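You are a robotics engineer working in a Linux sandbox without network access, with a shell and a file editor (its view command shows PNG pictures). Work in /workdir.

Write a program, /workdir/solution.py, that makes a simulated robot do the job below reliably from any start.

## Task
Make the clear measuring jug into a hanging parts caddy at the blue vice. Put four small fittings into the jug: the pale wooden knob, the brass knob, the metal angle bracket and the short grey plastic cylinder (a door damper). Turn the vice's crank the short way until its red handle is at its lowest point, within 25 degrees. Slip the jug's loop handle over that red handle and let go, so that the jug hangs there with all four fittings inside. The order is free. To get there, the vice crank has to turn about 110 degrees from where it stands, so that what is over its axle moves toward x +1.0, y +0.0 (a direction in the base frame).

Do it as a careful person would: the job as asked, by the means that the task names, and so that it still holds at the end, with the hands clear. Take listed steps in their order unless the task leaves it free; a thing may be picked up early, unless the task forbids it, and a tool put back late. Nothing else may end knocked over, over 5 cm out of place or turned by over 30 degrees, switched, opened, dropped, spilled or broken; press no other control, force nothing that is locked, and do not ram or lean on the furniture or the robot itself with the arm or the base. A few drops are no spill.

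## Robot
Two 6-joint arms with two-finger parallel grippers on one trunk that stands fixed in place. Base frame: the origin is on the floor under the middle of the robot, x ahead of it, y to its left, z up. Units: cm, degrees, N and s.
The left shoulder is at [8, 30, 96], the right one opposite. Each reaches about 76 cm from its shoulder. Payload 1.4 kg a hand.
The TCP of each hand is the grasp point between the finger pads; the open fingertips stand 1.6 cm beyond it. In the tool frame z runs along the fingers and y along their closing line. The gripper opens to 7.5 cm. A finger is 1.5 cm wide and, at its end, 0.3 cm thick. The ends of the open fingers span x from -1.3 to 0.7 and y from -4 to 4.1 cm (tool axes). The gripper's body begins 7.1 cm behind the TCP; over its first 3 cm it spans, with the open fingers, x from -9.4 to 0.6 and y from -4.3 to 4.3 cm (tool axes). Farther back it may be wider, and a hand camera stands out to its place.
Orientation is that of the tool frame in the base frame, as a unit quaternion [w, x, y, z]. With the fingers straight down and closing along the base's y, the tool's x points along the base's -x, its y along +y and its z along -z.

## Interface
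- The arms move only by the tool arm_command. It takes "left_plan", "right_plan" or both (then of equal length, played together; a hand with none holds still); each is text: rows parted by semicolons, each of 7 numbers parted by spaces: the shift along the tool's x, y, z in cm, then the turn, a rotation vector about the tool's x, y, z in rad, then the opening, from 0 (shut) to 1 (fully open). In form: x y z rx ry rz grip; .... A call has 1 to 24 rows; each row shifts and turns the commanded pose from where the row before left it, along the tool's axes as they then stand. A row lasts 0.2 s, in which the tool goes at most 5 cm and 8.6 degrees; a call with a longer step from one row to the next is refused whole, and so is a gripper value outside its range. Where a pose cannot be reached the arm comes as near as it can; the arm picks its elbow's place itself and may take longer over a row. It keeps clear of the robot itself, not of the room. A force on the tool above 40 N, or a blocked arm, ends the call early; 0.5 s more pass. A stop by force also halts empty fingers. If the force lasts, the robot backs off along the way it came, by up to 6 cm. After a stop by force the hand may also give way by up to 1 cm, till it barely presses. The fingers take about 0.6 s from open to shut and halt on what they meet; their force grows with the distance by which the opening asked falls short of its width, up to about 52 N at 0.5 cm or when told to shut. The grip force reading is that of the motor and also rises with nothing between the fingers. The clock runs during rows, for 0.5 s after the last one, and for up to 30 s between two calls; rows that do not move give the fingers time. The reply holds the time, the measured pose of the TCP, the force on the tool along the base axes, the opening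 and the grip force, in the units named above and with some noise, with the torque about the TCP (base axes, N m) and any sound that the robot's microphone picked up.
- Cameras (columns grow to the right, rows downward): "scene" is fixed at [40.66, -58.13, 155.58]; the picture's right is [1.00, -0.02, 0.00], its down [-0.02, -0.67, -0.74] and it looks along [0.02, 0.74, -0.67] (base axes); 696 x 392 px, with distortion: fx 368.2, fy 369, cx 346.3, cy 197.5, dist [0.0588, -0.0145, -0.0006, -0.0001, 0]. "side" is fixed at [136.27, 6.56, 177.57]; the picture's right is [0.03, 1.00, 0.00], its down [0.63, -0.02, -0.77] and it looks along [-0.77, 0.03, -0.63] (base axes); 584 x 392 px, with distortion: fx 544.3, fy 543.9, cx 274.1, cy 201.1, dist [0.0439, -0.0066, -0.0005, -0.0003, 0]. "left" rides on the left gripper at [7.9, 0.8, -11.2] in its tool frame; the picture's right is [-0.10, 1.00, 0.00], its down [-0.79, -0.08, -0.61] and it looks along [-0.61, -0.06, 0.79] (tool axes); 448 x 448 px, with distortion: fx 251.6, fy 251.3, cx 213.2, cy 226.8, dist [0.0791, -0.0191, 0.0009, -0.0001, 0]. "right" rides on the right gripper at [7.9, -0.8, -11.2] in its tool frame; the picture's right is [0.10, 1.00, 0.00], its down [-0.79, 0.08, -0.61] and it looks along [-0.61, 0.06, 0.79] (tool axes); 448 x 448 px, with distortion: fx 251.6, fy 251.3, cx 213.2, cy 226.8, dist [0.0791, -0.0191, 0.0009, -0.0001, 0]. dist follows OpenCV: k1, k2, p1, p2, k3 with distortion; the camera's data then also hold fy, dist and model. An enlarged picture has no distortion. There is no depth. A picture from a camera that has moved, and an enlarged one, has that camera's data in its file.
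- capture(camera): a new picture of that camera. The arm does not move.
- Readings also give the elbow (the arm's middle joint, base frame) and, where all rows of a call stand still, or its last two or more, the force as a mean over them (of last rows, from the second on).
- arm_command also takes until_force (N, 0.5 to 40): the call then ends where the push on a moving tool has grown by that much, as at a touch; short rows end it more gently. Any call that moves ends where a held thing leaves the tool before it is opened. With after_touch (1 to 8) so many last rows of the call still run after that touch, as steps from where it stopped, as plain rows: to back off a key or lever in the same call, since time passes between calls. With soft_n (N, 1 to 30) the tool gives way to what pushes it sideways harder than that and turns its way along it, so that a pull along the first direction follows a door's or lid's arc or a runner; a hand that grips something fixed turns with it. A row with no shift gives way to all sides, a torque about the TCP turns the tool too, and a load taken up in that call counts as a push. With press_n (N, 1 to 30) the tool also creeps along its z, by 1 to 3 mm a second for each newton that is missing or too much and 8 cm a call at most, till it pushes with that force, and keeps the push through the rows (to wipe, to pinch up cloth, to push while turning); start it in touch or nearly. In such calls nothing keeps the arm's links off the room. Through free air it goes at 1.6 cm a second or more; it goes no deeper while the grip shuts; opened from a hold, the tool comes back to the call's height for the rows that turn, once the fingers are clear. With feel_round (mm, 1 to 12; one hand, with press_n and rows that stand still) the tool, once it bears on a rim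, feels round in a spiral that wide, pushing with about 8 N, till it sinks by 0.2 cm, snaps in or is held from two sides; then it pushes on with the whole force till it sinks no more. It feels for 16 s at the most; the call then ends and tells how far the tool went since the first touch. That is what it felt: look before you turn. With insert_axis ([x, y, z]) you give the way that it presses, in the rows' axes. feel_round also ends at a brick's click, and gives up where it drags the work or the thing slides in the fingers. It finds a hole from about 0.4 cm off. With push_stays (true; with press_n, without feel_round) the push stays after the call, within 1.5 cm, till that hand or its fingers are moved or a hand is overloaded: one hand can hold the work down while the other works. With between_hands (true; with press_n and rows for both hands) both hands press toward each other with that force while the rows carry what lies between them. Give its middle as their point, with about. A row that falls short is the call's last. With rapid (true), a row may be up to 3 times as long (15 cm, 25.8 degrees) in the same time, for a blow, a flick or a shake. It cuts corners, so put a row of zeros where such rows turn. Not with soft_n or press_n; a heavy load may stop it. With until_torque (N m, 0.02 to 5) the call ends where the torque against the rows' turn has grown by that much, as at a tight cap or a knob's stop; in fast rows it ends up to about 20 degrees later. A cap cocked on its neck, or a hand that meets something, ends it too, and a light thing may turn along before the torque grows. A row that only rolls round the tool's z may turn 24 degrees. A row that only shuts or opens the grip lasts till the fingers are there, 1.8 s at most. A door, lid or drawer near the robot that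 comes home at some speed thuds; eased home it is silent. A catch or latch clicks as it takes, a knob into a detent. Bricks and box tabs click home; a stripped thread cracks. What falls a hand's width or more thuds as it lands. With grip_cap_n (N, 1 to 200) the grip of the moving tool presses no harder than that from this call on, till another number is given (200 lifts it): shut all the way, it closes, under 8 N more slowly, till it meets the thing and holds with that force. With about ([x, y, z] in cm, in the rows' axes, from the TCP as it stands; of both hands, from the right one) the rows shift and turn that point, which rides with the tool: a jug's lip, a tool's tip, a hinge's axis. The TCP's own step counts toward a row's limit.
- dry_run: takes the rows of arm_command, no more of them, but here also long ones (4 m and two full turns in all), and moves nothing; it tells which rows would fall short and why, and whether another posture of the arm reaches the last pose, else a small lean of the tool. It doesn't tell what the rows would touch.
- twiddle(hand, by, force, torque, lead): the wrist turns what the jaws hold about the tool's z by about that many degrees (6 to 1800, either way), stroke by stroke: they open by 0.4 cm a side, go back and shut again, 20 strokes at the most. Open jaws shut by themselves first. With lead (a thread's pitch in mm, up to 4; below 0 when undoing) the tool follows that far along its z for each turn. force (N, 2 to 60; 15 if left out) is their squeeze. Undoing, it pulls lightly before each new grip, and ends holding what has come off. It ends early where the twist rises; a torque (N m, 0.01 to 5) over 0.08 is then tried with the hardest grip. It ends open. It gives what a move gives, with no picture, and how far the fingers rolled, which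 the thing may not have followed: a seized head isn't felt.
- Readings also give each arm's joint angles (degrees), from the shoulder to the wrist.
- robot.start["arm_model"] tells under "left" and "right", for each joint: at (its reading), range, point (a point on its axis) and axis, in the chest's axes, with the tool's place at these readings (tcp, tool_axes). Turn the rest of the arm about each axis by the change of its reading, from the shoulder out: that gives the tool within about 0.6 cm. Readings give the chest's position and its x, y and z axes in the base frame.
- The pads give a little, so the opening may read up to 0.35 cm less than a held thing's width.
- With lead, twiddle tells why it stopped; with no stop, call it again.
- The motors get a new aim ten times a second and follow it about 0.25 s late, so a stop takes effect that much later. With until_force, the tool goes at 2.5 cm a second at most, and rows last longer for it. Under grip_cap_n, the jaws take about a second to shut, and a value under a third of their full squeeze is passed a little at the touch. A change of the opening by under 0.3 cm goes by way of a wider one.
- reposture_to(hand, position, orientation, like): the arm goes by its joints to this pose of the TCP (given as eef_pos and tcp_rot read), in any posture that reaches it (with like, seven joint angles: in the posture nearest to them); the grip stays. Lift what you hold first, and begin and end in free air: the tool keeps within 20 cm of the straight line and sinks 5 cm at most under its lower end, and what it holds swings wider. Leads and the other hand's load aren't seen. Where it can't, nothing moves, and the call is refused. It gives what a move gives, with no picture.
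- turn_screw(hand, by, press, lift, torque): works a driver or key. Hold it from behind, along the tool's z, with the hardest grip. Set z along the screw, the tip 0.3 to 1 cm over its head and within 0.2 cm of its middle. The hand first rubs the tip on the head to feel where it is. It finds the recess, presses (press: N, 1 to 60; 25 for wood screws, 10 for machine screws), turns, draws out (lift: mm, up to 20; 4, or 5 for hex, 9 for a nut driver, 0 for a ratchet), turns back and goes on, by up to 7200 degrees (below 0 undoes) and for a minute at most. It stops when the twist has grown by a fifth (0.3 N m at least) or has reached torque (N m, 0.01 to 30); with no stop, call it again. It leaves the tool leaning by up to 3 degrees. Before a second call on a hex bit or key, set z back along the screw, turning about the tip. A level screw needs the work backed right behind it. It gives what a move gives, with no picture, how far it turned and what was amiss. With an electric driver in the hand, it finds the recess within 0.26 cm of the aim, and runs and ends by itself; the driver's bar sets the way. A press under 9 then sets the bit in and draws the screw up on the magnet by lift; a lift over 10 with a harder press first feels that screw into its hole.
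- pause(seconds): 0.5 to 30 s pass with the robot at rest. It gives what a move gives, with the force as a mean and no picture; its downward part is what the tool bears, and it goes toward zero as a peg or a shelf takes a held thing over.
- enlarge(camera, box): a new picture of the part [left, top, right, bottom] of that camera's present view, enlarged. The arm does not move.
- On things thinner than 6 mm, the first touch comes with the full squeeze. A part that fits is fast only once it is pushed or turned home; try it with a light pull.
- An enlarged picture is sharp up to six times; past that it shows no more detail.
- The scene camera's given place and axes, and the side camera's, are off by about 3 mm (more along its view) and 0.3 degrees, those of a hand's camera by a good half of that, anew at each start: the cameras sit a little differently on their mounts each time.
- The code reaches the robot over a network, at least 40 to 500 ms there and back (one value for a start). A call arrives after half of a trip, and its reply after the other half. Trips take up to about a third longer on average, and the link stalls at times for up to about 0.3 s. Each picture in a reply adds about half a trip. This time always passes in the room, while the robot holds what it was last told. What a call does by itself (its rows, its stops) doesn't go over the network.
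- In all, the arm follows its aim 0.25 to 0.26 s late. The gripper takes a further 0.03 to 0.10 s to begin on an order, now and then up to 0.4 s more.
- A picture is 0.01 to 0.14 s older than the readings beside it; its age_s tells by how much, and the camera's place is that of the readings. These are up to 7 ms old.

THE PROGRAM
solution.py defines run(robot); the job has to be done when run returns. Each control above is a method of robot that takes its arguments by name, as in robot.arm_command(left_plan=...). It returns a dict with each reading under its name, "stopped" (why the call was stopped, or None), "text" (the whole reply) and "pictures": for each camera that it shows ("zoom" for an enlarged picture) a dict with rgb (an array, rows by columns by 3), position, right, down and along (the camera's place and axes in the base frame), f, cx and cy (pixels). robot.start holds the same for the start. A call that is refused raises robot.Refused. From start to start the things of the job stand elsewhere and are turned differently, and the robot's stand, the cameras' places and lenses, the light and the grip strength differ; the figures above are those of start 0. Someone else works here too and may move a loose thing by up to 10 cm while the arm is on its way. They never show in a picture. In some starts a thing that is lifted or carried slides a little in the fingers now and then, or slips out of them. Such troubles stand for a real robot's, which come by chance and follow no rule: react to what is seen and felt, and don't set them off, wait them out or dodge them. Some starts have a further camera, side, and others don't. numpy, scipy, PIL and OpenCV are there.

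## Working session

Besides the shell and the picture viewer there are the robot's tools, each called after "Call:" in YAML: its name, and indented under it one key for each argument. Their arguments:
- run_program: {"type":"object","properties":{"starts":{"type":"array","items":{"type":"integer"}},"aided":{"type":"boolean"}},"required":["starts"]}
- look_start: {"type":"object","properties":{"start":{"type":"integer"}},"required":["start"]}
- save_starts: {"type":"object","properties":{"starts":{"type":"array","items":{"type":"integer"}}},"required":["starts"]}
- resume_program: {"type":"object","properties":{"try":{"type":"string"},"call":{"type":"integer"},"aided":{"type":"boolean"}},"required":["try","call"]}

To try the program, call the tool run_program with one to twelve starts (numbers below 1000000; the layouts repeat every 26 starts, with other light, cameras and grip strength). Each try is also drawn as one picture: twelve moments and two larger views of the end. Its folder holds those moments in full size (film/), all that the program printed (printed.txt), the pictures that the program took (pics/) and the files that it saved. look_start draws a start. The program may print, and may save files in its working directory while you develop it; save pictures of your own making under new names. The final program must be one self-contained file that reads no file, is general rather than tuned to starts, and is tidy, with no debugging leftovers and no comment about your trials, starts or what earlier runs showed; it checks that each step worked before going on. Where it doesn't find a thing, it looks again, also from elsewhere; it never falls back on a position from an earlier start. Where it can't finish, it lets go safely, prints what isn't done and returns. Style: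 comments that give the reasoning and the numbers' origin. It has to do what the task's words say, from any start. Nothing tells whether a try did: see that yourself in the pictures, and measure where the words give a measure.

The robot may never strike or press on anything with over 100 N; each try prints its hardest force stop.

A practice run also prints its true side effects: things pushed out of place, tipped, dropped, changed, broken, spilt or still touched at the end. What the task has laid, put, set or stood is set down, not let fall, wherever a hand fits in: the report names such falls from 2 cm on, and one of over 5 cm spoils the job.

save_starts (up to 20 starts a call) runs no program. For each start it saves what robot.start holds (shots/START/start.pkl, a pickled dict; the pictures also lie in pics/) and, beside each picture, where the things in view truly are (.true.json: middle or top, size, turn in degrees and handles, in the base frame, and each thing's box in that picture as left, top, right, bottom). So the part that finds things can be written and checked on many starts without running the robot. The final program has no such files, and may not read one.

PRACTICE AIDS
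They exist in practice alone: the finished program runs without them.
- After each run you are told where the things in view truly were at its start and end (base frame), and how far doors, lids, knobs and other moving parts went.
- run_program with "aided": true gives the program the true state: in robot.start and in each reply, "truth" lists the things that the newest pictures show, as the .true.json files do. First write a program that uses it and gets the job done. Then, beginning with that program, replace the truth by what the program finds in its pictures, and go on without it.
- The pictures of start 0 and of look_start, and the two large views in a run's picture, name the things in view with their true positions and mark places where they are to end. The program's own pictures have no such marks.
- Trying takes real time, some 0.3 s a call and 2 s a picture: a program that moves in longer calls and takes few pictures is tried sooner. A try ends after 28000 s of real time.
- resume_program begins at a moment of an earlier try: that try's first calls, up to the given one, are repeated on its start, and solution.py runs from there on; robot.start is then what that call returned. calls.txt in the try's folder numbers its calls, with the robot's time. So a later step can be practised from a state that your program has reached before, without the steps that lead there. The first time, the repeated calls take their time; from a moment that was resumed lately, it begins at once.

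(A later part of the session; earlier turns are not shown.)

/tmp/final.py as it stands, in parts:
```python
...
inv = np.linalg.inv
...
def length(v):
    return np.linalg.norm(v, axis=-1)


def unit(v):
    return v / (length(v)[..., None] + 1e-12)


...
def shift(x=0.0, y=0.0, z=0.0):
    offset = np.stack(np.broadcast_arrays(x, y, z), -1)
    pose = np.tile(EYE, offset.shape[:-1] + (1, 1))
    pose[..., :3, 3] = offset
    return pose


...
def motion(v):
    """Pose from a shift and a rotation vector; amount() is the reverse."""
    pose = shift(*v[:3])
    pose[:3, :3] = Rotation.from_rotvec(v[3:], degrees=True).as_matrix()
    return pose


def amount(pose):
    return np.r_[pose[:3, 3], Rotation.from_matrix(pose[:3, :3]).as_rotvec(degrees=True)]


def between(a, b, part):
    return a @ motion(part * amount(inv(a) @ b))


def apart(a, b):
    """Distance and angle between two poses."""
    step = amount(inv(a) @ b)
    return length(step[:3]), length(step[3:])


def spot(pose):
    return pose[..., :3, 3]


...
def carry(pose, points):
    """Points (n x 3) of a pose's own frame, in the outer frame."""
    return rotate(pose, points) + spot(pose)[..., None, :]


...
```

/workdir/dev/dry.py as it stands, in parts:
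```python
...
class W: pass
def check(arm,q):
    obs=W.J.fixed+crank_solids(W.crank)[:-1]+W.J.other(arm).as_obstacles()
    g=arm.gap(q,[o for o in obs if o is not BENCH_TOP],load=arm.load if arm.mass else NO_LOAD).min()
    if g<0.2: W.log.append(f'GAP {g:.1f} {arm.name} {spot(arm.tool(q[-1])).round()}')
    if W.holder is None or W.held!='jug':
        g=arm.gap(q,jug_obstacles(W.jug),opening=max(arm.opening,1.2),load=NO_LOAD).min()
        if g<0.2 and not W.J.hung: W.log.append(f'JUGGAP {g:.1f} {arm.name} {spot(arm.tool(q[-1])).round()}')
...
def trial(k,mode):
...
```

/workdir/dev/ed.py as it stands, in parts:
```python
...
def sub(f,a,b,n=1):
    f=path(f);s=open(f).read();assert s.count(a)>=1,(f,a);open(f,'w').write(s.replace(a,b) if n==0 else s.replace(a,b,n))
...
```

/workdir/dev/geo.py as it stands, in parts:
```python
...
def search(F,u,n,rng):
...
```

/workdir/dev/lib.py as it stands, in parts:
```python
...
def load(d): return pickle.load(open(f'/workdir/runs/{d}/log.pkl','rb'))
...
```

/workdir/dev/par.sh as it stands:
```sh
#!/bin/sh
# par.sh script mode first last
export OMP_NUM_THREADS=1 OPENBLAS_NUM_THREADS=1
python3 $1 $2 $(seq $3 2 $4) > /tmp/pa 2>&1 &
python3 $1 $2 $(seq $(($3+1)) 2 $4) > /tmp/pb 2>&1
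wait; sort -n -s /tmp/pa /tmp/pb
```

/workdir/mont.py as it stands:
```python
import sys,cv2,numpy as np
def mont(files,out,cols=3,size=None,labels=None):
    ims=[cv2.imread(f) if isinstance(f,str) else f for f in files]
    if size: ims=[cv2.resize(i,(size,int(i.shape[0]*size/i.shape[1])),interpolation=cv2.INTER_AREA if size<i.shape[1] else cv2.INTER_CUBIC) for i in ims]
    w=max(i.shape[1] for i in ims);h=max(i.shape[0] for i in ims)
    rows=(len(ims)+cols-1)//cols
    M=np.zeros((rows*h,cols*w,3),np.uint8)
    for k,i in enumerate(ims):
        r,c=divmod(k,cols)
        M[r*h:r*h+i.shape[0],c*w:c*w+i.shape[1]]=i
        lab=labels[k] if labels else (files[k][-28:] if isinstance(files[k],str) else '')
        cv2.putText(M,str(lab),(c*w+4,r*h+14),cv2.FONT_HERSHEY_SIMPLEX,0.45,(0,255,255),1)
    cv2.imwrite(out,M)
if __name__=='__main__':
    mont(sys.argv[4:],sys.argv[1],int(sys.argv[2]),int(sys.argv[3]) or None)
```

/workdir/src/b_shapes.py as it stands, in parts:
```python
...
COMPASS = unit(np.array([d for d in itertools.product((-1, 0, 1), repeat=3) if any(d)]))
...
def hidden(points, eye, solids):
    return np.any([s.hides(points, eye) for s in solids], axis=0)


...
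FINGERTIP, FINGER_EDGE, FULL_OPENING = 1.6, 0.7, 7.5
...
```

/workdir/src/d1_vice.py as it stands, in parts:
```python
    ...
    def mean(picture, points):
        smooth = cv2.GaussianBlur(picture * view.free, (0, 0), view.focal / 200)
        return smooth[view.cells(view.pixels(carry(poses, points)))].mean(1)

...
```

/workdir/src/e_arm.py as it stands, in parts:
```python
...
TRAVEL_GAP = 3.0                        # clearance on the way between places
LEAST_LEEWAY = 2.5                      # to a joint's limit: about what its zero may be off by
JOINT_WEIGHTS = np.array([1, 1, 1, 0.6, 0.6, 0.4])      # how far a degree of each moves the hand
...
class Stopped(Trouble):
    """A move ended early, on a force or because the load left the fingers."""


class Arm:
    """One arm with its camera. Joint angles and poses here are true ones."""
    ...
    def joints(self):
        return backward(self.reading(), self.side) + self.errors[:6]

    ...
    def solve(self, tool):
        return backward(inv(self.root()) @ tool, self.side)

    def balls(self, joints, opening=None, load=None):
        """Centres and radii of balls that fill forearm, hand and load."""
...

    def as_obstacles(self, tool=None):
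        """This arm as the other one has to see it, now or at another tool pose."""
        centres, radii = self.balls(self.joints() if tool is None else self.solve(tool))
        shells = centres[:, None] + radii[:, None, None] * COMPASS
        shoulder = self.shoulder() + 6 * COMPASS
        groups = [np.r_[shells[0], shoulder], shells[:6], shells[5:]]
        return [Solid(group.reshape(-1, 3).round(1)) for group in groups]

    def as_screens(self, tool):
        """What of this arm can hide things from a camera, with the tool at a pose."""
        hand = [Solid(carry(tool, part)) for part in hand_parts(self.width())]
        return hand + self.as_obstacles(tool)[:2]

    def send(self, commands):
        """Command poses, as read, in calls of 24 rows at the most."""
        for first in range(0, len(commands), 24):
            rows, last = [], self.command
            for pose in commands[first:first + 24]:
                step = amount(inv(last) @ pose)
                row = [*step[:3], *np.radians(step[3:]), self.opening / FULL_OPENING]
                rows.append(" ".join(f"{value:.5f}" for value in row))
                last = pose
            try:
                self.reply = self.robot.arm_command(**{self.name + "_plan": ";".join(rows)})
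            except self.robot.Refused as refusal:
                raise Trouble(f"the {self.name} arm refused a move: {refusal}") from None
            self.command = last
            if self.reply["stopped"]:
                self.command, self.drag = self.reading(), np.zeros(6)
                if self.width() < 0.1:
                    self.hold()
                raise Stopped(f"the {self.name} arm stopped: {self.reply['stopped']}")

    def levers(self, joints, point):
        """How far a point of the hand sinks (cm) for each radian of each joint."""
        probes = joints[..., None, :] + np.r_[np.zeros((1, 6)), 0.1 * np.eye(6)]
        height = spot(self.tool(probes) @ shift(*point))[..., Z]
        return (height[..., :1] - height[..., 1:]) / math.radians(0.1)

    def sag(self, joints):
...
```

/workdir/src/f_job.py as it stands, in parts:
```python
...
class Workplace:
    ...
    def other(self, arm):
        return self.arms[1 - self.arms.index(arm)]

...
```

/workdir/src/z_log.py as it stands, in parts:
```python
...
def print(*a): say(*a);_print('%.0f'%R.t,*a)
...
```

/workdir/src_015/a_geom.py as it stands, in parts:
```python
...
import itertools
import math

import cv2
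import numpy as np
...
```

```bash
cd /workdir && sed -n 90,171p src/a_geom.py; cat src/b_shapes.py
```

```text
def apart(a, b):
    """Distance and angle between two poses."""
    step = amount(inv(a) @ b)
    return length(step[:3]), length(step[3:])


def spot(pose):
    return pose[..., :3, 3]


def rotate(pose, vectors):
    return vectors @ np.swapaxes(pose[..., :3, :3], -1, -2)


def carry(pose, points):
    """Points (n x 3) of a pose's own frame, in the outer frame."""
    return rotate(pose, points) + spot(pose)[..., None, :]


def slant(pose):
    """Angle between a pose's z and the vertical."""
    return np.degrees(np.arccos(np.clip(pose[..., Z, Z], -1, 1)))


def derivative(function, x):
    at = function(x)
    return np.stack([(function(x + 1e-3 * e) - at) / 1e-3 for e in np.eye(len(x))], -1)


# ---------------------------------------------------------------- arm kinematics
# Link lengths and ranges are those of robot.start["arm_model"]. Side is +1
# for the left arm and -1 for the right one, which is its mirror image.

DOWN = turn(Y, 180)                     # fingers down, closing along y
UPPER_ARM, WRIST_LINK = 26.4, 7.4
FOREARM = np.array([24.5, 0, 6.0])
WRIST_TO_TCP = np.array([4.4, 0, 16.62])
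ELBOW_STRAIGHT = math.degrees(math.atan2(FOREARM[Z], FOREARM[X]))
JOINT_LOW = np.array([-148, -88, ELBOW_STRAIGHT + 8, -88, 2, -118])
JOINT_HIGH = np.array([173, 118, 175, 88, 178, 118])


def forward(joints, side):
    """Frames of elbow, forearm's end, wrist and tool, in the base frame."""
    q = np.moveaxis(joints, -1, 0)
    shoulder = shift(6, 30 * side, 96) @ turn(Z, -side * q[0]) @ shift(2) @ turn(Y, q[1])
    elbow = shoulder @ shift(z=UPPER_ARM) @ turn(Y, q[2] - 90)
    link = elbow @ shift(*FOREARM) @ turn(Y, q[3] - 90)
    wrist = link @ shift(z=-WRIST_LINK) @ turn(X, side * (q[4] - 90))
    return elbow, link, wrist, wrist @ turn(Z, side * q[5]) @ DOWN @ shift(*WRIST_TO_TCP)


def backward(tool, side):
    """Joint angles, elbow up, for a tool pose in the base frame; NaN out of reach."""
    wrist = spot(tool @ shift(*-WRIST_TO_TCP)) - [6, 30 * side, 96]
    azimuth = heading(wrist)
    in_plane = turn(Z, -azimuth) @ tool
    swing = np.degrees(np.arcsin(np.clip(in_plane[..., Y, Z], -1, 1)))
    pitch = (np.degrees(np.arctan2(in_plane[..., X, Z], in_plane[..., Z, Z])) + 60) % 360 - 60
    roll = heading((turn(X, -swing) @ turn(Y, 180 - pitch) @ in_plane @ DOWN)[..., X])
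    out = length(wrist[..., :2]) - 2 - WRIST_LINK * np.sin(np.radians(pitch))
    up = wrist[..., Z] - WRIST_LINK * np.cos(np.radians(pitch))
    forearm = length(FOREARM)
    cosine = (out ** 2 + up ** 2 - UPPER_ARM ** 2 - forearm ** 2) / (2 * UPPER_ARM * forearm)
    bend = np.arccos(np.where(np.abs(cosine) < 1, cosine, np.nan))
    shoulder = np.degrees(np.arctan2(out, up)
                          - np.arctan2(forearm * np.sin(bend), UPPER_ARM + forearm * cosine))
    elbow = np.degrees(bend) + ELBOW_STRAIGHT
    return np.stack([-side * azimuth, shoulder, elbow, pitch - shoulder - elbow,
                     90 + side * swing, side * roll], -1)


def outreach(joints):
    """How far the wrist stands ahead of the shoulder's upright axis; across that the arm flips."""
    return forward(joints * [0, 1, 1, 1, 1, 1], 1)[2][..., X, 3] - 6


def leeway(joints):
    """Degrees to the nearest joint limit; negative where a pose is out of reach."""
    return np.nan_to_num(np.minimum(joints - JOINT_LOW, JOINT_HIGH - joints).min(-1), nan=-99)


# ---------------------------------------------------------------- shapes
# All sizes were measured in enlarged pictures of the things.

COMPASS = unit(np.array([d for d in itertools.product((-1, 0, 1), repeat=3) if any(d)]))
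FAR = 5.0                               # clearances beyond this are all alike


class Solid:
    """A convex body: an obstacle, a screen for the view, or a source of edges."""

    def __init__(self, points, crease=50):
        self.points = np.asarray(points, float)
        hull = ConvexHull(self.points)
        self.faces = np.unique(hull.equations.round(4), axis=0)
        # Bevel planes make the largest plane distance a close bound on the true one.
        bevels = np.c_[COMPASS, -(self.points @ COMPASS.T).max(0)]
        self.planes = np.r_[self.faces, bevels].astype(np.float32)
        self.low, self.high = self.points.min(0), self.points.max(0)
        face, corner = np.nonzero(hull.neighbors > np.arange(len(hull.neighbors))[:, None])
        normals = hull.equations[np.stack([face, hull.neighbors[face, corner]], 1), :3]
        flat = (normals[:, 0] * normals[:, 1]).sum(1)
        ends = hull.simplices[face[:, None], (corner[:, None] + [1, 2]) % 3]
        self.edges, self.normals = self.points[ends[flat < 0.9995]], normals[flat < 0.9995]
        self.sharp = flat[flat < 0.9995] < math.cos(math.radians(crease))

    def distance(self, points):
        return (self.planes[:, :3] @ points.T + self.planes[:, 3:]).max(0)

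    def hides(self, points, eye):
        """Whether the line from a point to the eye passes through the body."""
        height = points @ self.faces[:, :3].T + self.faces[:, 3] + 0.08
        rate = (eye - points) @ self.faces[:, :3].T
        crossing = -height / np.where(np.abs(rate) < 1e-9, 1e-9, rate)
        enters = np.where(rate <= -1e-9, crossing, 0).max(-1).clip(0)
        return enters < np.where(rate > -1e-9, crossing, 1).min(-1).clip(None, 1)


def box(x0, x1, y0, y1, z0, z1, bevel=0.0):
    b = bevel
    corners = np.stack(grid([x0 + b, x1 - b], [y0 + b, y1 - b], [z0 + b, z1 - b]), 1)
    return (corners[:, None] + b * COMPASS).reshape(-1, 3) if b else corners


def lathe(axis, *profile, sides=20):
    """Points of a turned body from (radius, place along the axis) pairs."""
    angles = np.arange(sides) * 2 * np.pi / sides
    points = [[r * math.cos(a), r * math.sin(a), h] for r, h in profile for a in angles]
    return np.roll(points, (axis + 1) % 3, axis=1)


def chain(points, spacing):
    """Points strung along a polyline."""
    points = np.asarray(points, float)
    legs = [np.linspace(a, b, math.ceil(length((b - a)[:3]) / spacing), endpoint=False)
            for a, b in zip(points, points[1:])]
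    return np.concatenate(legs + [points[-1:]])


def hidden(points, eye, solids):
    return np.any([s.hides(points, eye) for s in solids], axis=0)


def clockwise(points, ways, eye, inward):
    """Edge directions turned so that the eye sees the body on their right."""
    return ways * np.sign((np.cross(points - eye, ways) * inward).sum(-1))[..., None]


def outline(solids, eye, spacing):
    """Points and directions along the silhouettes and sharp edges that the eye sees."""
    found = []
    for solid in solids:
        start, run = solid.edges[:, 0], solid.edges[:, 1] - solid.edges[:, 0]
        facing = np.einsum("ijk,ik->ij", solid.normals, eye - start) > 0
        shown = (facing[:, 0] != facing[:, 1]) | (facing[:, 0] & solid.sharp)
        ends = np.cumsum(length(run) * shown)
        along = np.arange(spacing / 2, ends[-1], spacing)
        edge = np.searchsorted(ends, along)
        ways = unit(run[edge])
        points = solid.edges[edge, 1] - ways * (ends[edge] - along)[:, None]
        ways = clockwise(points, ways, eye, solid.points.mean(0) - points)
        others = [s for s in solids if s is not solid]
        free = ~hidden(points, eye, others) if others else np.ones(len(points), bool)
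        found.append(np.c_[points, ways][free])
    found = np.concatenate(found)
    return found[:, :3], found[:, 3:]


def moved(pose, balls):
    """Balls (rows of x, y, z, radius) of a pose's own frame, in the outer frame."""
    return np.c_[carry(pose, balls[:, :3]), balls[:, 3]]


def clearance(balls, radii, obstacles):
    """Least gap between balls (... x n x 3) and obstacles, FAR at the most."""
    points = balls.reshape(-1, 3).astype(np.float32)
    radius = np.broadcast_to(radii, balls.shape[:-1]).ravel()
    gap = np.full(len(points), FAR)
    x, y, z = points.T.copy()
    for thing in obstacles:
        low, high = thing.low - FAR - radii.max(), thing.high + FAR + radii.max()
        near = np.nonzero((x > low[X]) & (x < high[X]) & (y > low[Y]) & (y < high[Y])
                          & (z > low[Z]) & (z < high[Z]))[0]
        if len(near):
            gap[near] = np.minimum(gap[near], thing.distance(points[near]) - radius[near])
    return gap.reshape(balls.shape[:-1]).min(-1)


# The vice, bolted to a corner of the bench.
BENCH_HEIGHT = 86.0                     # over the floor
BENCH_FRONT, BENCH_END = -15.92, 6.04   # x and y of the two edges at that corner
BENCH_BACK, BENCH_WALL = 16.5, 68.0     # where the boring machine and the wall begin
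AXLE_HEIGHT, CRANK_RADIUS = 5.2, 6.0
PEG_RADIUS, PEG_TIP, PEG_ROOT = 1.07, -8.73, -1.94   # the peg is the crank's red handle
CRANK_START = 70.0                      # from the top toward +x: the task's 110 short of 180


def jaw(*profile):
    return Solid([[x, y, z] for x in (-5.92, 5.92) for y, z in profile], crease=25)


VICE = [Solid(box(-7.46, 7.46, 6.94, 24.9, 0, 1.69, 0.4)),
        Solid(box(-3.49, 3.49, 10.99, 23.84, 1.2, 8.41, 0.6)),
        jaw((10.98, 8.58), (16.81, 8.58), (12.94, 13.44), (10.98, 13.44)),
        jaw((2.92, 7.87), (8.16, 7.87), (8.16, 13.44), (6.3, 13.44)),
        Solid(box(2.48, 3.56, 2.82, 6.73, 2.58, 8)),
        Solid(box(-3.56, -2.48, 2.82, 6.73, 2.58, 8)),
        Solid(box(-2.15, 2.15, -0.06, 12, 3.01, 7.39))]
BOLTS = [Solid(lathe(Z, (0.82, 1), (0.82, 2.24), sides=6) + [x, y, 0])
         for x in (-5.53, 5.53) for y in (9.4, 22.41)]
BENCH_TOP = Solid(box(BENCH_FRONT, 60, BENCH_END, 90, -2.42, 0))
ROOM = [Solid(box(BENCH_FRONT, 60, BENCH_END - 1, 90, -80, -2.42)),     # drawers with handles
        Solid(box(BENCH_BACK, 60, BENCH_END, 90, 0, 70)),
        Solid(box(-90, 60, BENCH_WALL, 90, -80, 90))]
CRANK_PARTS = [lathe(Y, (1.39, -2.7), (1.39, -0.36)),
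               lathe(Z, (0.51, -4), (0.51, CRANK_RADIUS)) + [0, -1.79, 0],
               lathe(Y, (1.27, -3.01), (1.27, -0.74)) + [0, 0, -4.8],
               lathe(Y, (PEG_RADIUS - 0.3, PEG_TIP), (PEG_RADIUS, PEG_TIP + 0.3),
                     (PEG_RADIUS, PEG_ROOT)) + [0, 0, CRANK_RADIUS]]


def crank_pose(angle):
    return shift(z=AXLE_HEIGHT) @ turn(Y, angle)


def crank_solids(angle):
    """Hub, arm, counterweight and, last, the peg."""
    return [Solid(carry(crank_pose(angle), part)) for part in CRANK_PARTS]


def peg_spot(angle, y):
    return spot(crank_pose(angle) @ shift(0, y, CRANK_RADIUS))


# The jug: origin in the middle of its foot, x toward the handle.
JUG_HEIGHT, JUG_FOOT, JUG_RIM, JUG_WALL = 14.5, 5.05, 5.95, 0.3
HANDLE = np.array([[5.7, 0, 13.35], [8.45, 0, 13.3], [9.58, 0, 12.0], [9.3, 0, 3.6]])   # its axis
HANDLE_DEPTH, HANDLE_WIDTH = 1.14, 2.2
SPOUT = np.array([[a, 1.22 * math.exp(-(a / 17.4) ** 2)] for a in range(-32, 33, 4)])   # angle, bulge


def jug_radius(height):
    return JUG_FOOT + (JUG_RIM - JUG_FOOT) * np.clip(height / JUG_HEIGHT, 0, 1)


class JugWall:
    """The jug's thin wall as an obstacle, hollow so that fingers can go inside."""

    def __init__(self, pose):
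        self.into = inv(pose)
        corners = carry(pose, box(-JUG_RIM, JUG_RIM, -JUG_RIM, JUG_RIM, 0, JUG_HEIGHT))
        self.low, self.high = corners.min(0), corners.max(0)

    def distance(self, points):
        x, y, z = carry(self.into, points).T
        off_wall = np.abs(np.hypot(x, y) - jug_radius(z) + JUG_WALL / 2)
        return np.hypot(off_wall, (np.abs(z - JUG_HEIGHT / 2) - JUG_HEIGHT / 2).clip(0)) - JUG_WALL / 2


def jug_obstacles(pose):
    """Spout, handle and, last, the wall."""
    parts = [box(-7.2, -5.5, -1.8, 1.8, 12, JUG_HEIGHT), box(5.8, 10.1, -1, 1, 3.5, 14)]
    return [Solid(carry(pose, part)) for part in parts] + [JugWall(pose)]


def jug_balls():
    """The jug as a load: rows of x, y, z, radius."""
    rings = [lathe(Z, (jug_radius(z) - 1, z), sides=14) for z in (1, 5, 9.5, JUG_HEIGHT - 1)]
    body = np.concatenate(rings + [[[-6.2, 0, JUG_HEIGHT - 1]], chain(HANDLE, 1.5)])
    return np.c_[body, np.ones(len(body))]


class Rest:
    """One way in which a fitting can lie on the bench, and how to pinch it then.

    A grip is (x, y, height of the fingertips, directions of the closing line,
    width held, largest lean of the closing line), all in the resting frame.
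    """

    def __init__(self, parts, grips, pose=EYE, symmetry=360):
        parts = [carry(pose, part) for part in parts]
        every = np.concatenate(parts)
        middle = (every.min(0) + every.max(0)) / 2
        self.parts = [part - [middle[X], middle[Y], every[:, Z].min()] for part in parts]
        self.solids = [Solid(part) for part in self.parts]
        self.grips, self.symmetry = grips, symmetry
        corners = np.concatenate(self.parts)
        corners = corners[np.unique((corners @ COMPASS.T).argmax(0))]
        self.balls = np.c_[corners, np.zeros(len(corners))]     # as a load


KNOB = [lathe(Z, (1.45, 0), (1.7, 0.3), (1.7, 0.65), (0.7, 1.4)), lathe(Z, (0.68, 1.2), (0.68, 2.6))]
DAMPER = [box(-3.1, 1.4, -0.8, 0.8, 0, 1.4, 0.25),
          lathe(X, (0.35, 1.2), (0.35, 3.1), sides=12) + [0, 0, 0.7]]
BRACKET = [box(-2, 2, -1.5, 1.5, 0, 0.2), box(-2, -1.8, -1.5, 1.5, 0, 4)]
# The first rest is the usual one; a fitting that has slipped may lie in the others.
KNOB_RESTS = [Rest(KNOB, [(0, 0, 1.4, range(0, 180, 15), 1.3, 12)], symmetry=1),
              Rest(KNOB, [(-0.5, 0, 0.8, [90], 3.4, 10), (0.8, 0, 0.3, [90], 1.3, 10)], turn(Y, 117))]
# The wooden and the brass knob have one shape and both go in, so they need not be told apart.
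RESTS = {"first knob": KNOB_RESTS,
         "second knob": KNOB_RESTS,
         "damper": [Rest(DAMPER, [(x, 0, 0.3, [90], 1.6, 16) for x in (-0.8, -1.6, 0.2, -2.4)]
                         + [(0, 0, 0.3, [0], 6.2, 4)])],
         "bracket": [Rest(BRACKET, [(-1.8, 0, 1.6, [90], 3.0, 8), (-1.9, 0, 2.4, [0], 0.2, 12)]),
                     Rest(BRACKET, [(0.3, 1.9, 1.2, [90], 0.2, 12), (-1.9, -0.3, 1.2, [0], 0.2, 12)],
                          turn(X, 90)),
                     Rest(BRACKET, [(0, 0, 1.2, [90], 3.0, 8)], turn(Y, 135), symmetry=180)]}


class Fitting:
    def __init__(self, name, rest, pose):
        self.name, self.rest, self.pose = name, rest, pose
        self.solids = [Solid(carry(pose, part)) for part in rest.parts]


# The hand, in the tool frame. A finger is a triangular plate, thin at the tip;
# its rim is given as x, z and the thickness there.
FINGERTIP, FINGER_EDGE, FULL_OPENING = 1.6, 0.7, 7.5
FINGER_RIM = np.array([[0.7, -5.8, 2.55], [0.7, -4.7, 2.55], [0.7, -1.2, 0.9], [0.7, 1.6, 0.3],
                       [-0.5, 1.6, 0.3], [-3.3, -1.2, 0.9], [-6.0, -3.6, 2.1],
                       [-9.4, -4.8, 2.55], [-9.4, -5.8, 2.55]])


def finger_points(rim, opening, side):
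    x, z, thickness = np.tile(rim, (2, 1)).T
    thickness[:len(rim)] = 0
    return np.stack([x, side * (opening / 2 + thickness), z], 1)


def hand_parts(opening):
    """Corner points of the convex pieces of the hand that its own camera sees."""
    pieces = [FINGER_RIM[2:6], FINGER_RIM[[0, 1, 2, 5, 6]], FINGER_RIM[[0, 1, 6, 7, 8]]]
    return [finger_points(piece, opening, side) for piece in pieces for side in (1, -1)] + [
        box(-9.4, 0.7, -4.3, 4.3, -8.2, -5.8), lathe(Z, (3, -8), (3, -14), sides=8) - [4.4, 0, 0]]


def hand_balls(opening):
    """The hand as rows of x, y, z, radius: fingers, rails, motor, wrist and camera."""
    rim = np.r_[chain(FINGER_RIM[1:-1], 1.0), [[-1.5, -2.5, 1.5], [-3.5, -4.5, 2.5]]]
    fingers = np.concatenate([finger_points(rim, opening, side) for side in (1, -1)])
    rails = [[x, y, -7, 1.45] for x, y in
             ((-8.2, -3.1), (-0.5, -3.1), (-0.5, 3.1), (-8.2, 3.1), (-8.2, -3.1))]
    return np.concatenate([np.c_[fingers, np.zeros(len(fingers))], chain(rails, 1.6),
                           chain([[-4.4, 0, -9, 3.1], [-4.4, 0, -17, 3.5]], 2.7),
                           chain([[-1, 0, -11.9, 0.8], [7, 0, -11.9, 0.8]], 1.4),
                           [[-8, 0, -9.2, 1.8], [8.7, 0, -11.7, 2.2]]])
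```

```bash
cd /workdir && cat > /tmp/q.py <<'E'
exec(open('/workdir/dev/lib.py').read())
L=load('017_start67')
def rd(r,n):
    w,*xyz=r[n+'_tcp_rot'];P=shift(*r[n+'_eef_pos']);P[:3,:3]=Rotation.from_quat([*xyz,w]).as_matrix();return P
C=rd(L[0]['r'],'left')
for i,l in enumerate(L):
    if l['call']=='arm_command' and 'left_plan' in l['kw']:
        rows=[np.array(x.split(),float) for x in l['kw']['left_plan'].split(';')]
        C0=C.copy();ps=[]
        for x in rows: C=C@motion(np.r_[x[:3],np.degrees(x[3:6])]);ps.append(spot(C).copy())
        R=rd(l['r'],'left')
        k=[k for k in l['r'] if 'reach' in k]
        if 185<i<250: print(i,l['r']['t'],len(rows),'cmd move',spot(C)-spot(C0),'read-cmd',spot(R)-spot(C),l['r'][k[0]][:70] if k else '')
        if i==202: print(l['r']['text'])
E
python3 /tmp/q.py
```

```text
194 291.3 5 cmd move [-0.04 -0.58  1.2 ] read-cmd [-0.45  0.91 -3.04] 
195 292.7 4 cmd move [ 0.11 -0.62  3.17] read-cmd [-0.55  1.16 -5.46] 
196 294.2 5 cmd move [ 0.19  1.82 -0.68] read-cmd [-1.09  0.56 -4.89] 
197 295.6 4 cmd move [0.4  0.27 0.26] read-cmd [-0.97  0.73 -4.79] 
198 297.1 5 cmd move [-0.23  1.2  -0.44] read-cmd [-0.94  0.7  -4.8 ] 
199 298.3 3 cmd move [ 0.06 -0.    0.35] read-cmd [-0.94  0.66 -4.73] 
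200 299.8 5 cmd move [-0.03  1.33 -0.15] read-cmd [-1.03  0.68 -4.66] 
201 301.4 5 cmd move [ 0.03  1.42 -0.25] read-cmd [-0.99  0.75 -4.58] 
202 302.6 5 cmd move [-0.09  1.33 -0.22] read-cmd [-0.96 -0.35 -4.36] row 3 (row 3: the arm would meet the other arm; short by 0.4 cm and 0.
t: 302.6
left_eef_pos: [51.0, -22.06, 80.73]
left_tcp_rot: [0.623, 0.406, 0.663, -0.081]
left_contact_force: [1.7, -5.5, -5.2]
left_moment: [-0.08, 0.28, 0.06]
left_opening: 0.45
left_grasp_force: 50.8
left_joint angles: [53.9, 70.1, 0.0, 70.8, -38.4, 104.6, -20.9]
left_elbow: [21.8, 8.31, 105.0]
left hand out of reach, approached as far as the arm can: row 3 (row 3: the arm would meet the other arm; short by 0.4 cm and 0.0 degrees)
right_eef_pos: [49.75, -3.49, 101.51]
right_tcp_rot: [-0.025, 0.772, -0.434, 0.464]
right_contact_force: [-2.0, -4.4, -1.3]
right_moment: [0.05, 0.07, -0.01]
right_opening: 0.0
right_grasp_force: 39.2
right_joint angles: [49.3, 40.8, 0.0, 65.4, 53.8, 142.9, -82.0]
right_elbow: [18.59, -15.41, 116.0]
left joints allow a turn about the tool's z of: [90.0, 0.0]
chest position: [0.0, 0.01, 96.0]
chest axes: [[1.0, 0.0, -0.0001], [0.0, 1.0, 0.0], [0.0001, 0.0, 1.0]]
203 303.5 4 cmd move [0.03 1.01 0.16] read-cmd [-0.98 -1.36 -4.51] row 2 (row 2: the arm would meet the other arm; short by 0.3 cm and 0.
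204 304.5 7 cmd move [-0.14  2.45  0.14] read-cmd [-0.84 -3.79 -4.64] row 2 (row 2: the arm would meet the other arm; short by 0.3 cm and 0.
205 308.2 21 cmd move [ -0.34 -10.12  -2.71] read-cmd [ 0.05 -0.55 -3.14] row 16 (row 16: the arm is stretched; short by 0.8 cm and 0.0 degrees)
215 314.4 5 cmd move [ 0.68 -0.35  2.43] read-cmd [ 0.23 -0.97 -1.62] 
225 319.2 3 cmd move [-0.15  0.48  0.86] read-cmd [-0.37 -0.44 -5.2 ] 
235 324.8 5 cmd move [-0.39  1.46  0.11] read-cmd [-0.55 -0.6  -4.78] 
236 326.2 4 cmd move [ 0.48 -0.12 -2.6 ] read-cmd [-0.47 -0.85 -2.55] 
237 327.7 5 cmd move [-0.39  1.71  0.02] read-cmd [-0.56 -0.58 -4.47] 
238 329.6 6 cmd move [ 0.44 -0.64  2.4 ] read-cmd [-0.51 -0.39 -5.04] 
239 331.1 5 cmd move [-0.3   1.45  0.02] read-cmd [-0.55 -0.6  -4.73] 
240 332.3 3 cmd move [ 0.17  0.06 -1.99] read-cmd [-0.42 -0.71 -2.61] 
241 333.8 5 cmd move [-0.22  1.52 -0.41] read-cmd [-0.52 -0.77 -3.99] 
242 335.4 5 cmd move [0.11 0.27 0.93] read-cmd [-0.46 -0.75 -4.03] 
243 337.0 5 cmd move [-0.18  1.03  0.46] read-cmd [-0.51 -0.71 -4.61] 
244 338.3 4 cmd move [0.18 0.05 0.64] read-cmd [-0.69 -0.75 -5.23] 
245 339.3 5 cmd move [0.04 1.46 0.6 ] read-cmd [-0.72 -2.2  -5.83] row 2 (row 2: the arm would meet the other arm; short by 0.4 cm and 0.
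246 342.4 17 cmd move [-0.1  -8.19 -3.46] read-cmd [ 0.23 -0.56 -1.82] row 13 (row 13: the arm is stretched; short by 0.5 cm and 0.0 degrees)
```

```bash
cd /workdir && cp -r src src_017 && cat > /tmp/e.py <<'E'
exec(open('/workdir/dev/ed.py').read())
sub('a_geom','import math\n','import math\nimport re\n')
sub('e_arm','''            rows, last = [], self.command
            for pose in commands[first:first + 24]:
                step = amount(inv(last) @ pose)
                row = [*step[:3], *np.radians(step[3:]), self.opening / FULL_OPENING]
                rows.append(" ".join(f"{value:.5f}" for value in row))
                last = pose
''','''            rows, poses = [], [self.command, *commands[first:first + 24]]
            for last, pose in zip(poses, poses[1:]):
                step = amount(inv(last) @ pose)
                row = [*step[:3], *np.radians(step[3:]), self.opening / FULL_OPENING]
                rows.append(" ".join(f"{value:.5f}" for value in row))
''')
sub('e_arm','''            self.command = last
''','''            self.command = poses[-1]
''')
sub('e_arm','''                raise Stopped(f"the {self.name} arm stopped: {self.reply['stopped']}")
''','''                raise Stopped(f"the {self.name} arm stopped: {self.reply['stopped']}")
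            short = re.search(r"out of reach\\D*(\\d+).*short by ([\\d.]+) cm", self.reply["text"])
            if short:
                # The call has ended with that row, and the command stays where the row got to.
                last, aim = poses[int(short[1]) - 1:][:2]
                self.command = between(aim, last, min(float(short[2]) / (apart(last, aim)[0] + 1e-6), 1))
                raise Stopped(f"the {self.name} hand is {short[0]}")
''')
sub('e_arm','''    """A move ended early, on a force or because the load left the fingers."""''','''    """A move ended early: on a force, out of reach, or because the load left the fingers."""''')
sub('e_arm','''    def as_obstacles(self, tool=None):
        """This arm as the other one has to see it, now or at another tool pose."""
        centres, radii = self.balls(self.joints() if tool is None else self.solve(tool))
        shells = centres[:, None] + radii[:, None, None] * COMPASS
        shoulder = self.shoulder() + 6 * COMPASS
''','''    def as_obstacles(self, tool=None, margin=ARM_MARGIN):
        """This arm as the other one has to see it, now or at another tool pose."""
        centres, radii = self.balls(self.joints() if tool is None else self.solve(tool))
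        radii[:10] += margin            # forearm and wrist
        shells = centres[:, None] + radii[:, None, None] * COMPASS
        shoulder = self.shoulder() + (6 + margin) * COMPASS
''')
sub('e_arm','self.as_obstacles(tool)[:2]','self.as_obstacles(tool, 0)[:2]')
sub('e_arm','''LEAST_LEEWAY = 2.5 ''','''ARM_MARGIN = 5.5                        # more between the arms: the robot's guard halts them 7 cm apart
LEAST_LEEWAY = 2.5 ''')
E
cat dev/ed.py; python3 /tmp/e.py && diff -r src_017 src; sed -i 's/W.J.other(arm).as_obstacles()/W.J.other(arm).as_obstacles(margin=0)/' dev/dry.py
```

```text
def path(f): return '/workdir/'+f if '/' in f else f'/workdir/src/{f}.py'
def sub(f,a,b,n=1):
    f=path(f);s=open(f).read();assert s.count(a)>=1,(f,a);open(f,'w').write(s.replace(a,b) if n==0 else s.replace(a,b,n))
def cut(f,a,b,new):
    f=path(f);s=open(f).read();i=s.index(a);j=s.index(b,i) if b else len(s);open(f,'w').write(s[:i]+new+s[j:])
diff -r src_017/a_geom.py src/a_geom.py
12a13
> import re
diff -r src_017/e_arm.py src/e_arm.py
15a16
> ARM_MARGIN = 5.5                        # more between the arms: the robot's guard halts them 7 cm apart
23c24
<     """A move ended early, on a force or because the load left the fingers."""
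---
>     """A move ended early: on a force, out of reach, or because the load left the fingers."""
99c100
<     def as_obstacles(self, tool=None):
---
>     def as_obstacles(self, tool=None, margin=ARM_MARGIN):
101a103
>         radii[:10] += margin            # forearm and wrist
103c105
<         shoulder = self.shoulder() + 6 * COMPASS
---
>         shoulder = self.shoulder() + (6 + margin) * COMPASS
110c112
<         return hand + self.as_obstacles(tool)[:2]
---
>         return hand + self.as_obstacles(tool, 0)[:2]
115,116c117,118
<             rows, last = [], self.command
<             for pose in commands[first:first + 24]:
---
>             rows, poses = [], [self.command, *commands[first:first + 24]]
>             for last, pose in zip(poses, poses[1:]):
120d121
<                 last = pose
125c126
<             self.command = last
---
>             self.command = poses[-1]
130a132,137
>             short = re.search(r"out of reach\D*(\d+).*short by ([\d.]+) cm", self.reply["text"])
>             if short:
>                 # The call has ended with that row, and the command stays where the row got to.
>                 last, aim = poses[int(short[1]) - 1:][:2]
>                 self.command = between(aim, last, min(float(short[2]) / (apart(last, aim)[0] + 1e-6), 1))
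>                 raise Stopped(f"the {self.name} hand is {short[0]}")
```

```bash
cd /workdir && cat > dev/dry_w.py <<'E'
exec(open('/workdir/dev/dry.py').read().split("if __name__")[0])
ARM=float(os.environ.get('M',5.5));Arm.as_obstacles.__defaults__=(None,ARM)
_vp=Arm.viewpoint
def vp(s,targets,obstacles,screens,distance,steep,unlike=(),across=(0,0,0)):
    t=_vp(s,targets,obstacles,screens,distance,steep,unlike,across)
    if np.any(across):
        c=t@s.mount;local=carry(inv(c),targets);right,down=(local[:,:2]/local[:,2:].clip(1)).T
        shown=(np.abs(right)<.76)&(down>-.8)&(down<-.14+.5*right**2)&~hidden(targets,spot(c),screens)
        W.log.append(f'watch {shown.mean():.2f} across {abs(unit(spot(c)-targets.mean(0))@across):.2f}')
    return t
Arm.viewpoint=vp
_ck=check
def check(arm,q):
    _ck(arm,q)
    c,r=arm.balls(q);o=W.J.other(arm);c2,r2=o.balls(o.joints())
    d=length(c[:,:,None]-c2[None,None])-r[:,None]-r2[None]
    g=min(d[:,:10].min(),d[:,:,:10].min())
    if g<7.5: W.log.append(f'ARMS {g:.1f}')
for k in sys.argv[2:]: trial(int(k),sys.argv[1])
E
M=5.5 dev/par.sh dev/dry_w.py h 0 51 > /tmp/w55; M=0 dev/par.sh dev/dry_w.py h 0 51 > /tmp/w0; sed 's/JUGGAP[^|]*|//g' /tmp/w55; echo; sed 's/JUGGAP[^|]*|//g' /tmp/w0
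```

```text
0 OK  31 11s l-88/40>[-9. 49.] | l-137/30 | watch 0.80 across 0.21 | hung tilt 50
1 OK  19 8s l-130/50 | watch 0.87 across 0.02 | hung tilt 50
2 OK  20 7s l-103/40 | watch 0.73 across 0.16 | hung tilt 50
3 OK  32 9s l-40/50>[-8. 46.] | l-137/30 | ARMS 6.3 | ARMS 6.3 | watch 0.83 across 0.18 | hung tilt 50
4 OK  19 8s l-73/40 | Only the fixed cameras can watch: the right hand has nowhere to look from | hung tilt 30
5 OK  22 4s l-100/50 | watch 0.79 across 0.04 | hung tilt 45
6 OK  37 9s l50/50>[-11.  36.] | l-62/30 | watch 0.58 across 0.29 | hung tilt 45
7 OK  32 11s l-152/40>[-11.  37.] | l-103/40 | watch 0.83 across 0.20 | hung tilt 50
8 OK  36 9s  l130/50>[-11.  34.] | r-55/50 | watch 0.68 across 0.19 | hung tilt 30
9 OK  21 8s l-88/40 | watch 0.73 across 0.22 | hung tilt 40
10 OK  34 10s l-58/40>[-11.  31.] | l-103/40 | watch 0.77 across 0.24 | hung tilt 50
11 OK  34 13s  l125/50>[-10.  41.] | l-133/40 | watch 0.79 across 0.25 | hung tilt 40
12 OK  30 11s l-73/40>[-11.  34.] | l-118/40 | watch 0.80 across 0.11 | hung tilt 50
13 OK  32 10s l85/50>[-10.  31.] | l-62/30 | Only the fixed cameras can watch: the right hand has nowhere to look from | watch 0.70 across 0.14 | hung tilt 40
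14 OK  20 7s l-103/40 | watch 0.75 across 0.13 | hung tilt 50
15 OK  19 10s l-133/40 | watch 0.68 across 0.07 | hung tilt 35
16 OK  33 10s l-65/70>[-11.  31.] | l-55/50 | watch 0.73 across 0.26 | hung tilt 35
17 OK  21 5s l-100/50 | watch 0.77 across 0.24 | hung tilt 40
18 OK  32 15s l133/30>[-10.  38.] | l-137/30 | watch 0.80 across 0.24 | hung tilt 50
19 OK  24 5s l-100/50 | watch 0.79 across 0.08 | hung tilt 50
20 OK  21 8s l-118/40 | watch 0.77 across 0.23 | hung tilt 50
21 OK  33 12s l-50/50>[-11.  31.] | l-130/50 | watch 0.90 across 0.08 | hung tilt 40
22 OK  33 9s l-43/40>[-11.  31.] | l-103/40 | watch 0.86 across 0.20 | hung tilt 50
23 OK  31 11s l137/40>[-10.  36.] | l-118/40 | watch 0.82 across 0.03 | hung tilt 50
24 OK  21 6s l-130/50 | watch 0.82 across 0.01 | hung tilt 45
25 OK  21 5s l-100/50 | watch 0.79 across 0.10 | hung tilt 45
26 OK  20 7s l-88/40 | watch 0.68 across 0.14 | hung tilt 50
27 OK  20 6s l-130/50 | watch 0.80 across 0.09 | hung tilt 45
28 OK  20 4s l-103/40 | watch 0.82 across 0.25 | hung tilt 50
29 OK  34 12s l-40/50>[-11.  53.] | l-137/30 | watch 0.83 across 0.19 | hung tilt 50
30 OK  20 8s l-73/40 | watch 0.72 across 0.22 | hung tilt 30
31 OK  22 6s l-100/50 | watch 0.82 across 0.15 | hung tilt 45
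32 OK  33 10s l50/50>[-9. 34.] | l-62/30 | Only the fixed cameras can watch: the right hand has nowhere to look from | hung tilt 50
33 OK  31 12s l-152/40>[-10.  51.] | l-103/40 | watch 0.79 across 0.20 | hung tilt 50
34 OK  37 11s l-73/40>[-11.  33.] | r-55/50 | watch 0.77 across 0.35 | hung tilt 40
35 OK  23 6s l-88/40 | watch 0.70 across 0.30 | hung tilt 45
36 OK  35 10s l-58/40>[-11.  31.] | l-103/40 | watch 0.76 across 0.14 | hung tilt 50
37 OK  32 12s l125/50>[-11.  38.] | l-133/40 | watch 0.79 across 0.17 | hung tilt 35
38 OK  24 8s l-73/40 | watch 0.68 across 0.25 | hung tilt 50
39 OK  34 9s l70/50>[-11.  31.] | l-62/30 | watch 0.79 across 0.34 | hung tilt 45
40 OK  20 6s l-103/40 | watch 0.82 across 0.16 | hung tilt 50
41 OK  38 18s l-133/40 | watch 0.85 across 0.09 | Trouble: the jug cannot be hung as it sits in the fingers | l70/50 | Only the fixed cameras can watch: the right hand has nowhere to look from | hung tilt 20
42 OK  34 10s l-65/70>[-11.  31.] | l-55/50 | watch 0.68 across 0.31 | hung tilt 40
43 OK  21 6s l-100/50 | watch 0.76 across 0.08 | hung tilt 40
44 OK  32 11s l133/30>[-10.  33.] | l-137/30 | watch 0.80 across 0.27 | hung tilt 50
45 OK  22 5s l-100/50 | watch 0.77 across 0.08 | hung tilt 40
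46 OK  20 7s l-118/40 | watch 0.80 across 0.03 | hung tilt 50
47 OK  35 8s l-65/50>[-11.  31.] | l-130/50 | watch 0.82 across 0.14 | hung tilt 50
48 OK  31 8s l-43/40>[-11.  33.] | l-118/40 | watch 0.82 across 0.04 | hung tilt 50
49 OK  32 11s l137/40>[-11.  32.] | l-118/40 | watch 0.85 across 0.16 | hung tilt 50
50 OK  22 5s l-130/50 | watch 0.82 across 0.11 | hung tilt 45
51 OK  22 4s l-100/50 | watch 0.83 across 0.17 | hung tilt 40

0 OK  31 10s l-88/40>[-9. 49.] | l-137/30 | watch 0.82 across 0.17 | hung tilt 50
1 OK  19 6s l-130/50 | watch 0.87 across 0.02 | hung tilt 50
2 OK  20 6s l-103/40 | watch 0.77 across 0.07 | ARMS 7.0 | hung tilt 50
3 OK  34 9s l-40/50>[-8. 46.] | l-137/30 | ARMS 6.3 | ARMS 6.3 | watch 0.80 across 0.02 | ARMS 7.0 | ARMS 5.9 | hung tilt 50 | ARMS 6.0 | ARMS 5.8
4 OK  21 6s l-73/40 | watch 0.82 across 0.14 | ARMS 5.7 | ARMS 5.7 | hung tilt 30
5 OK  20 4s l-100/50 | watch 0.79 across 0.13 | hung tilt 45
6 OK  37 8s l50/50>[-11.  36.] | l-62/30 | watch 0.68 across 0.07 | hung tilt 45
7 OK  32 9s l-152/40>[-11.  37.] | l-103/40 | watch 0.83 across 0.20 | hung tilt 50
8 OK  36 12s  l130/50>[-11.  34.] | r-55/50 | watch 0.79 across 0.25 | hung tilt 30
9 OK  21 10s l-88/40 | watch 0.75 across 0.17 | hung tilt 40
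10 OK  34 12s l-58/40>[-11.  31.] | l-103/40 | watch 0.75 across 0.06 | ARMS 6.6 | ARMS 5.8 | hung tilt 50
11 OK  31 15s  l125/50>[-10.  41.] | l-133/40 | watch 0.89 across 0.05 | hung tilt 40
12 OK  30 11s l-73/40>[-11.  34.] | l-118/40 | watch 0.80 across 0.11 | hung tilt 50
13 OK  35 12s l85/50>[-10.  31.] | l-62/30 | watch 0.79 across 0.21 | watch 0.65 across 0.34 | hung tilt 40
14 OK  20 6s l-103/40 | watch 0.79 across 0.13 | hung tilt 50
15 OK  20 6s l-133/40 | watch 0.77 across 0.17 | hung tilt 35
16 OK  33 13s l-65/70>[-11.  31.] | l-55/50 | watch 0.75 across 0.14 | hung tilt 35
17 OK  20 6s l-100/50 | watch 0.73 across 0.02 | hung tilt 40 | ARMS 5.8 | ARMS 5.8
18 OK  32 14s l133/30>[-10.  38.] | l-137/30 | watch 0.77 across 0.00 | ARMS 5.8 | ARMS 7.4 | hung tilt 50 | ARMS 5.9 | ARMS 5.9
19 OK  21 6s l-100/50 | watch 0.83 across 0.14 | hung tilt 50
20 OK  21 8s l-118/40 | watch 0.75 across 0.01 | hung tilt 50
21 OK  33 13s l-50/50>[-11.  32.] | l-133/40 | watch 0.90 across 0.11 | hung tilt 45
22 OK  33 13s l-43/40>[-11.  31.] | l-103/40 | watch 0.86 across 0.20 | hung tilt 50
23 OK  30 11s l137/40>[-10.  36.] | l-118/40 | watch 0.82 across 0.03 | hung tilt 50
24 OK  21 7s l-130/50 | watch 0.82 across 0.01 | hung tilt 45
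25 OK  19 6s l-100/50 | watch 0.79 across 0.10 | hung tilt 45
26 OK  20 8s l-88/40 | watch 0.76 across 0.22 | hung tilt 50
27 OK  21 8s l-130/50 | watch 0.83 across 0.08 | hung tilt 45
28 OK  20 6s l-103/40 | watch 0.82 across 0.25 | hung tilt 50
29 OK  34 14s l-40/50>[-11.  43.] | l-137/30 | watch 0.79 across 0.09 | hung tilt 50 | ARMS 6.6 | ARMS 6.6
30 OK  20 11s l-73/40 | watch 0.83 across 0.15 | ARMS 6.1 | hung tilt 30
31 OK  21 7s l-100/50 | watch 0.82 across 0.15 | hung tilt 45
32 OK  35 15s l50/50>[-9. 34.] | l-62/30 | watch 0.75 across 0.02 | hung tilt 50
33 OK  33 16s l-152/40>[-10.  51.] | l-103/40 | watch 0.79 across 0.17 | hung tilt 50
34 OK  37 10s l-73/40>[-11.  33.] | r-55/50 | watch 0.77 across 0.35 | hung tilt 40
35 OK  22 11s l-88/40 | ARMS 6.9 | watch 0.73 across 0.13 | hung tilt 45
36 OK  35 12s l-58/40>[-11.  31.] | l-103/40 | watch 0.76 across 0.14 | hung tilt 50
37 OK  31 14s l125/50>[-11.  38.] | l-133/40 | watch 0.76 across 0.03 | ARMS 6.6 | ARMS 6.7 | hung tilt 35 | ARMS 4.1 | ARMS 4.1
38 OK  24 10s l-73/40 | watch 0.79 across 0.05 | ARMS 5.6 | ARMS 6.0 | hung tilt 50 | ARMS 5.4 | ARMS 3.2 | ARMS 5.9
39 OK  34 13s l70/50>[-11.  31.] | l-62/30 | watch 0.79 across 0.34 | hung tilt 45
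40 OK  20 6s l-103/40 | watch 0.82 across 0.16 | hung tilt 50
41 OK  38 17s l-133/40 | watch 0.87 across 0.06 | Trouble: the jug cannot be hung as it sits in the fingers | l70/50 | watch 0.75 across 0.01 | ARMS 7.3 | hung tilt 20
42 OK  34 9s l-65/70>[-11.  31.] | l-55/50 | watch 0.85 across 0.46 | ARMS 7.0 | hung tilt 40
43 OK  23 4s l-100/50 | watch 0.76 across 0.08 | hung tilt 40
44 OK  32 8s l133/30>[-10.  33.] | l-137/30 | watch 0.80 across 0.27 | hung tilt 50
45 OK  21 5s l-100/50 | watch 0.77 across 0.08 | hung tilt 40
46 OK  20 5s l-118/40 | watch 0.80 across 0.03 | hung tilt 50
47 OK  31 10s l-65/50>[-11.  31.] | l-130/50 | watch 0.83 across 0.05 | hung tilt 50
48 OK  31 7s l-43/40>[-11.  33.] | l-118/40 | watch 0.82 across 0.04 | hung tilt 50
49 OK  33 8s l137/40>[-11.  32.] | l-118/40 | watch 0.87 across 0.12 | hung tilt 50
50 OK  21 4s l-130/50 | watch 0.82 across 0.11 | hung tilt 45
51 OK  19 4s l-100/50 | watch 0.83 across 0.17 | hung tilt 40
```

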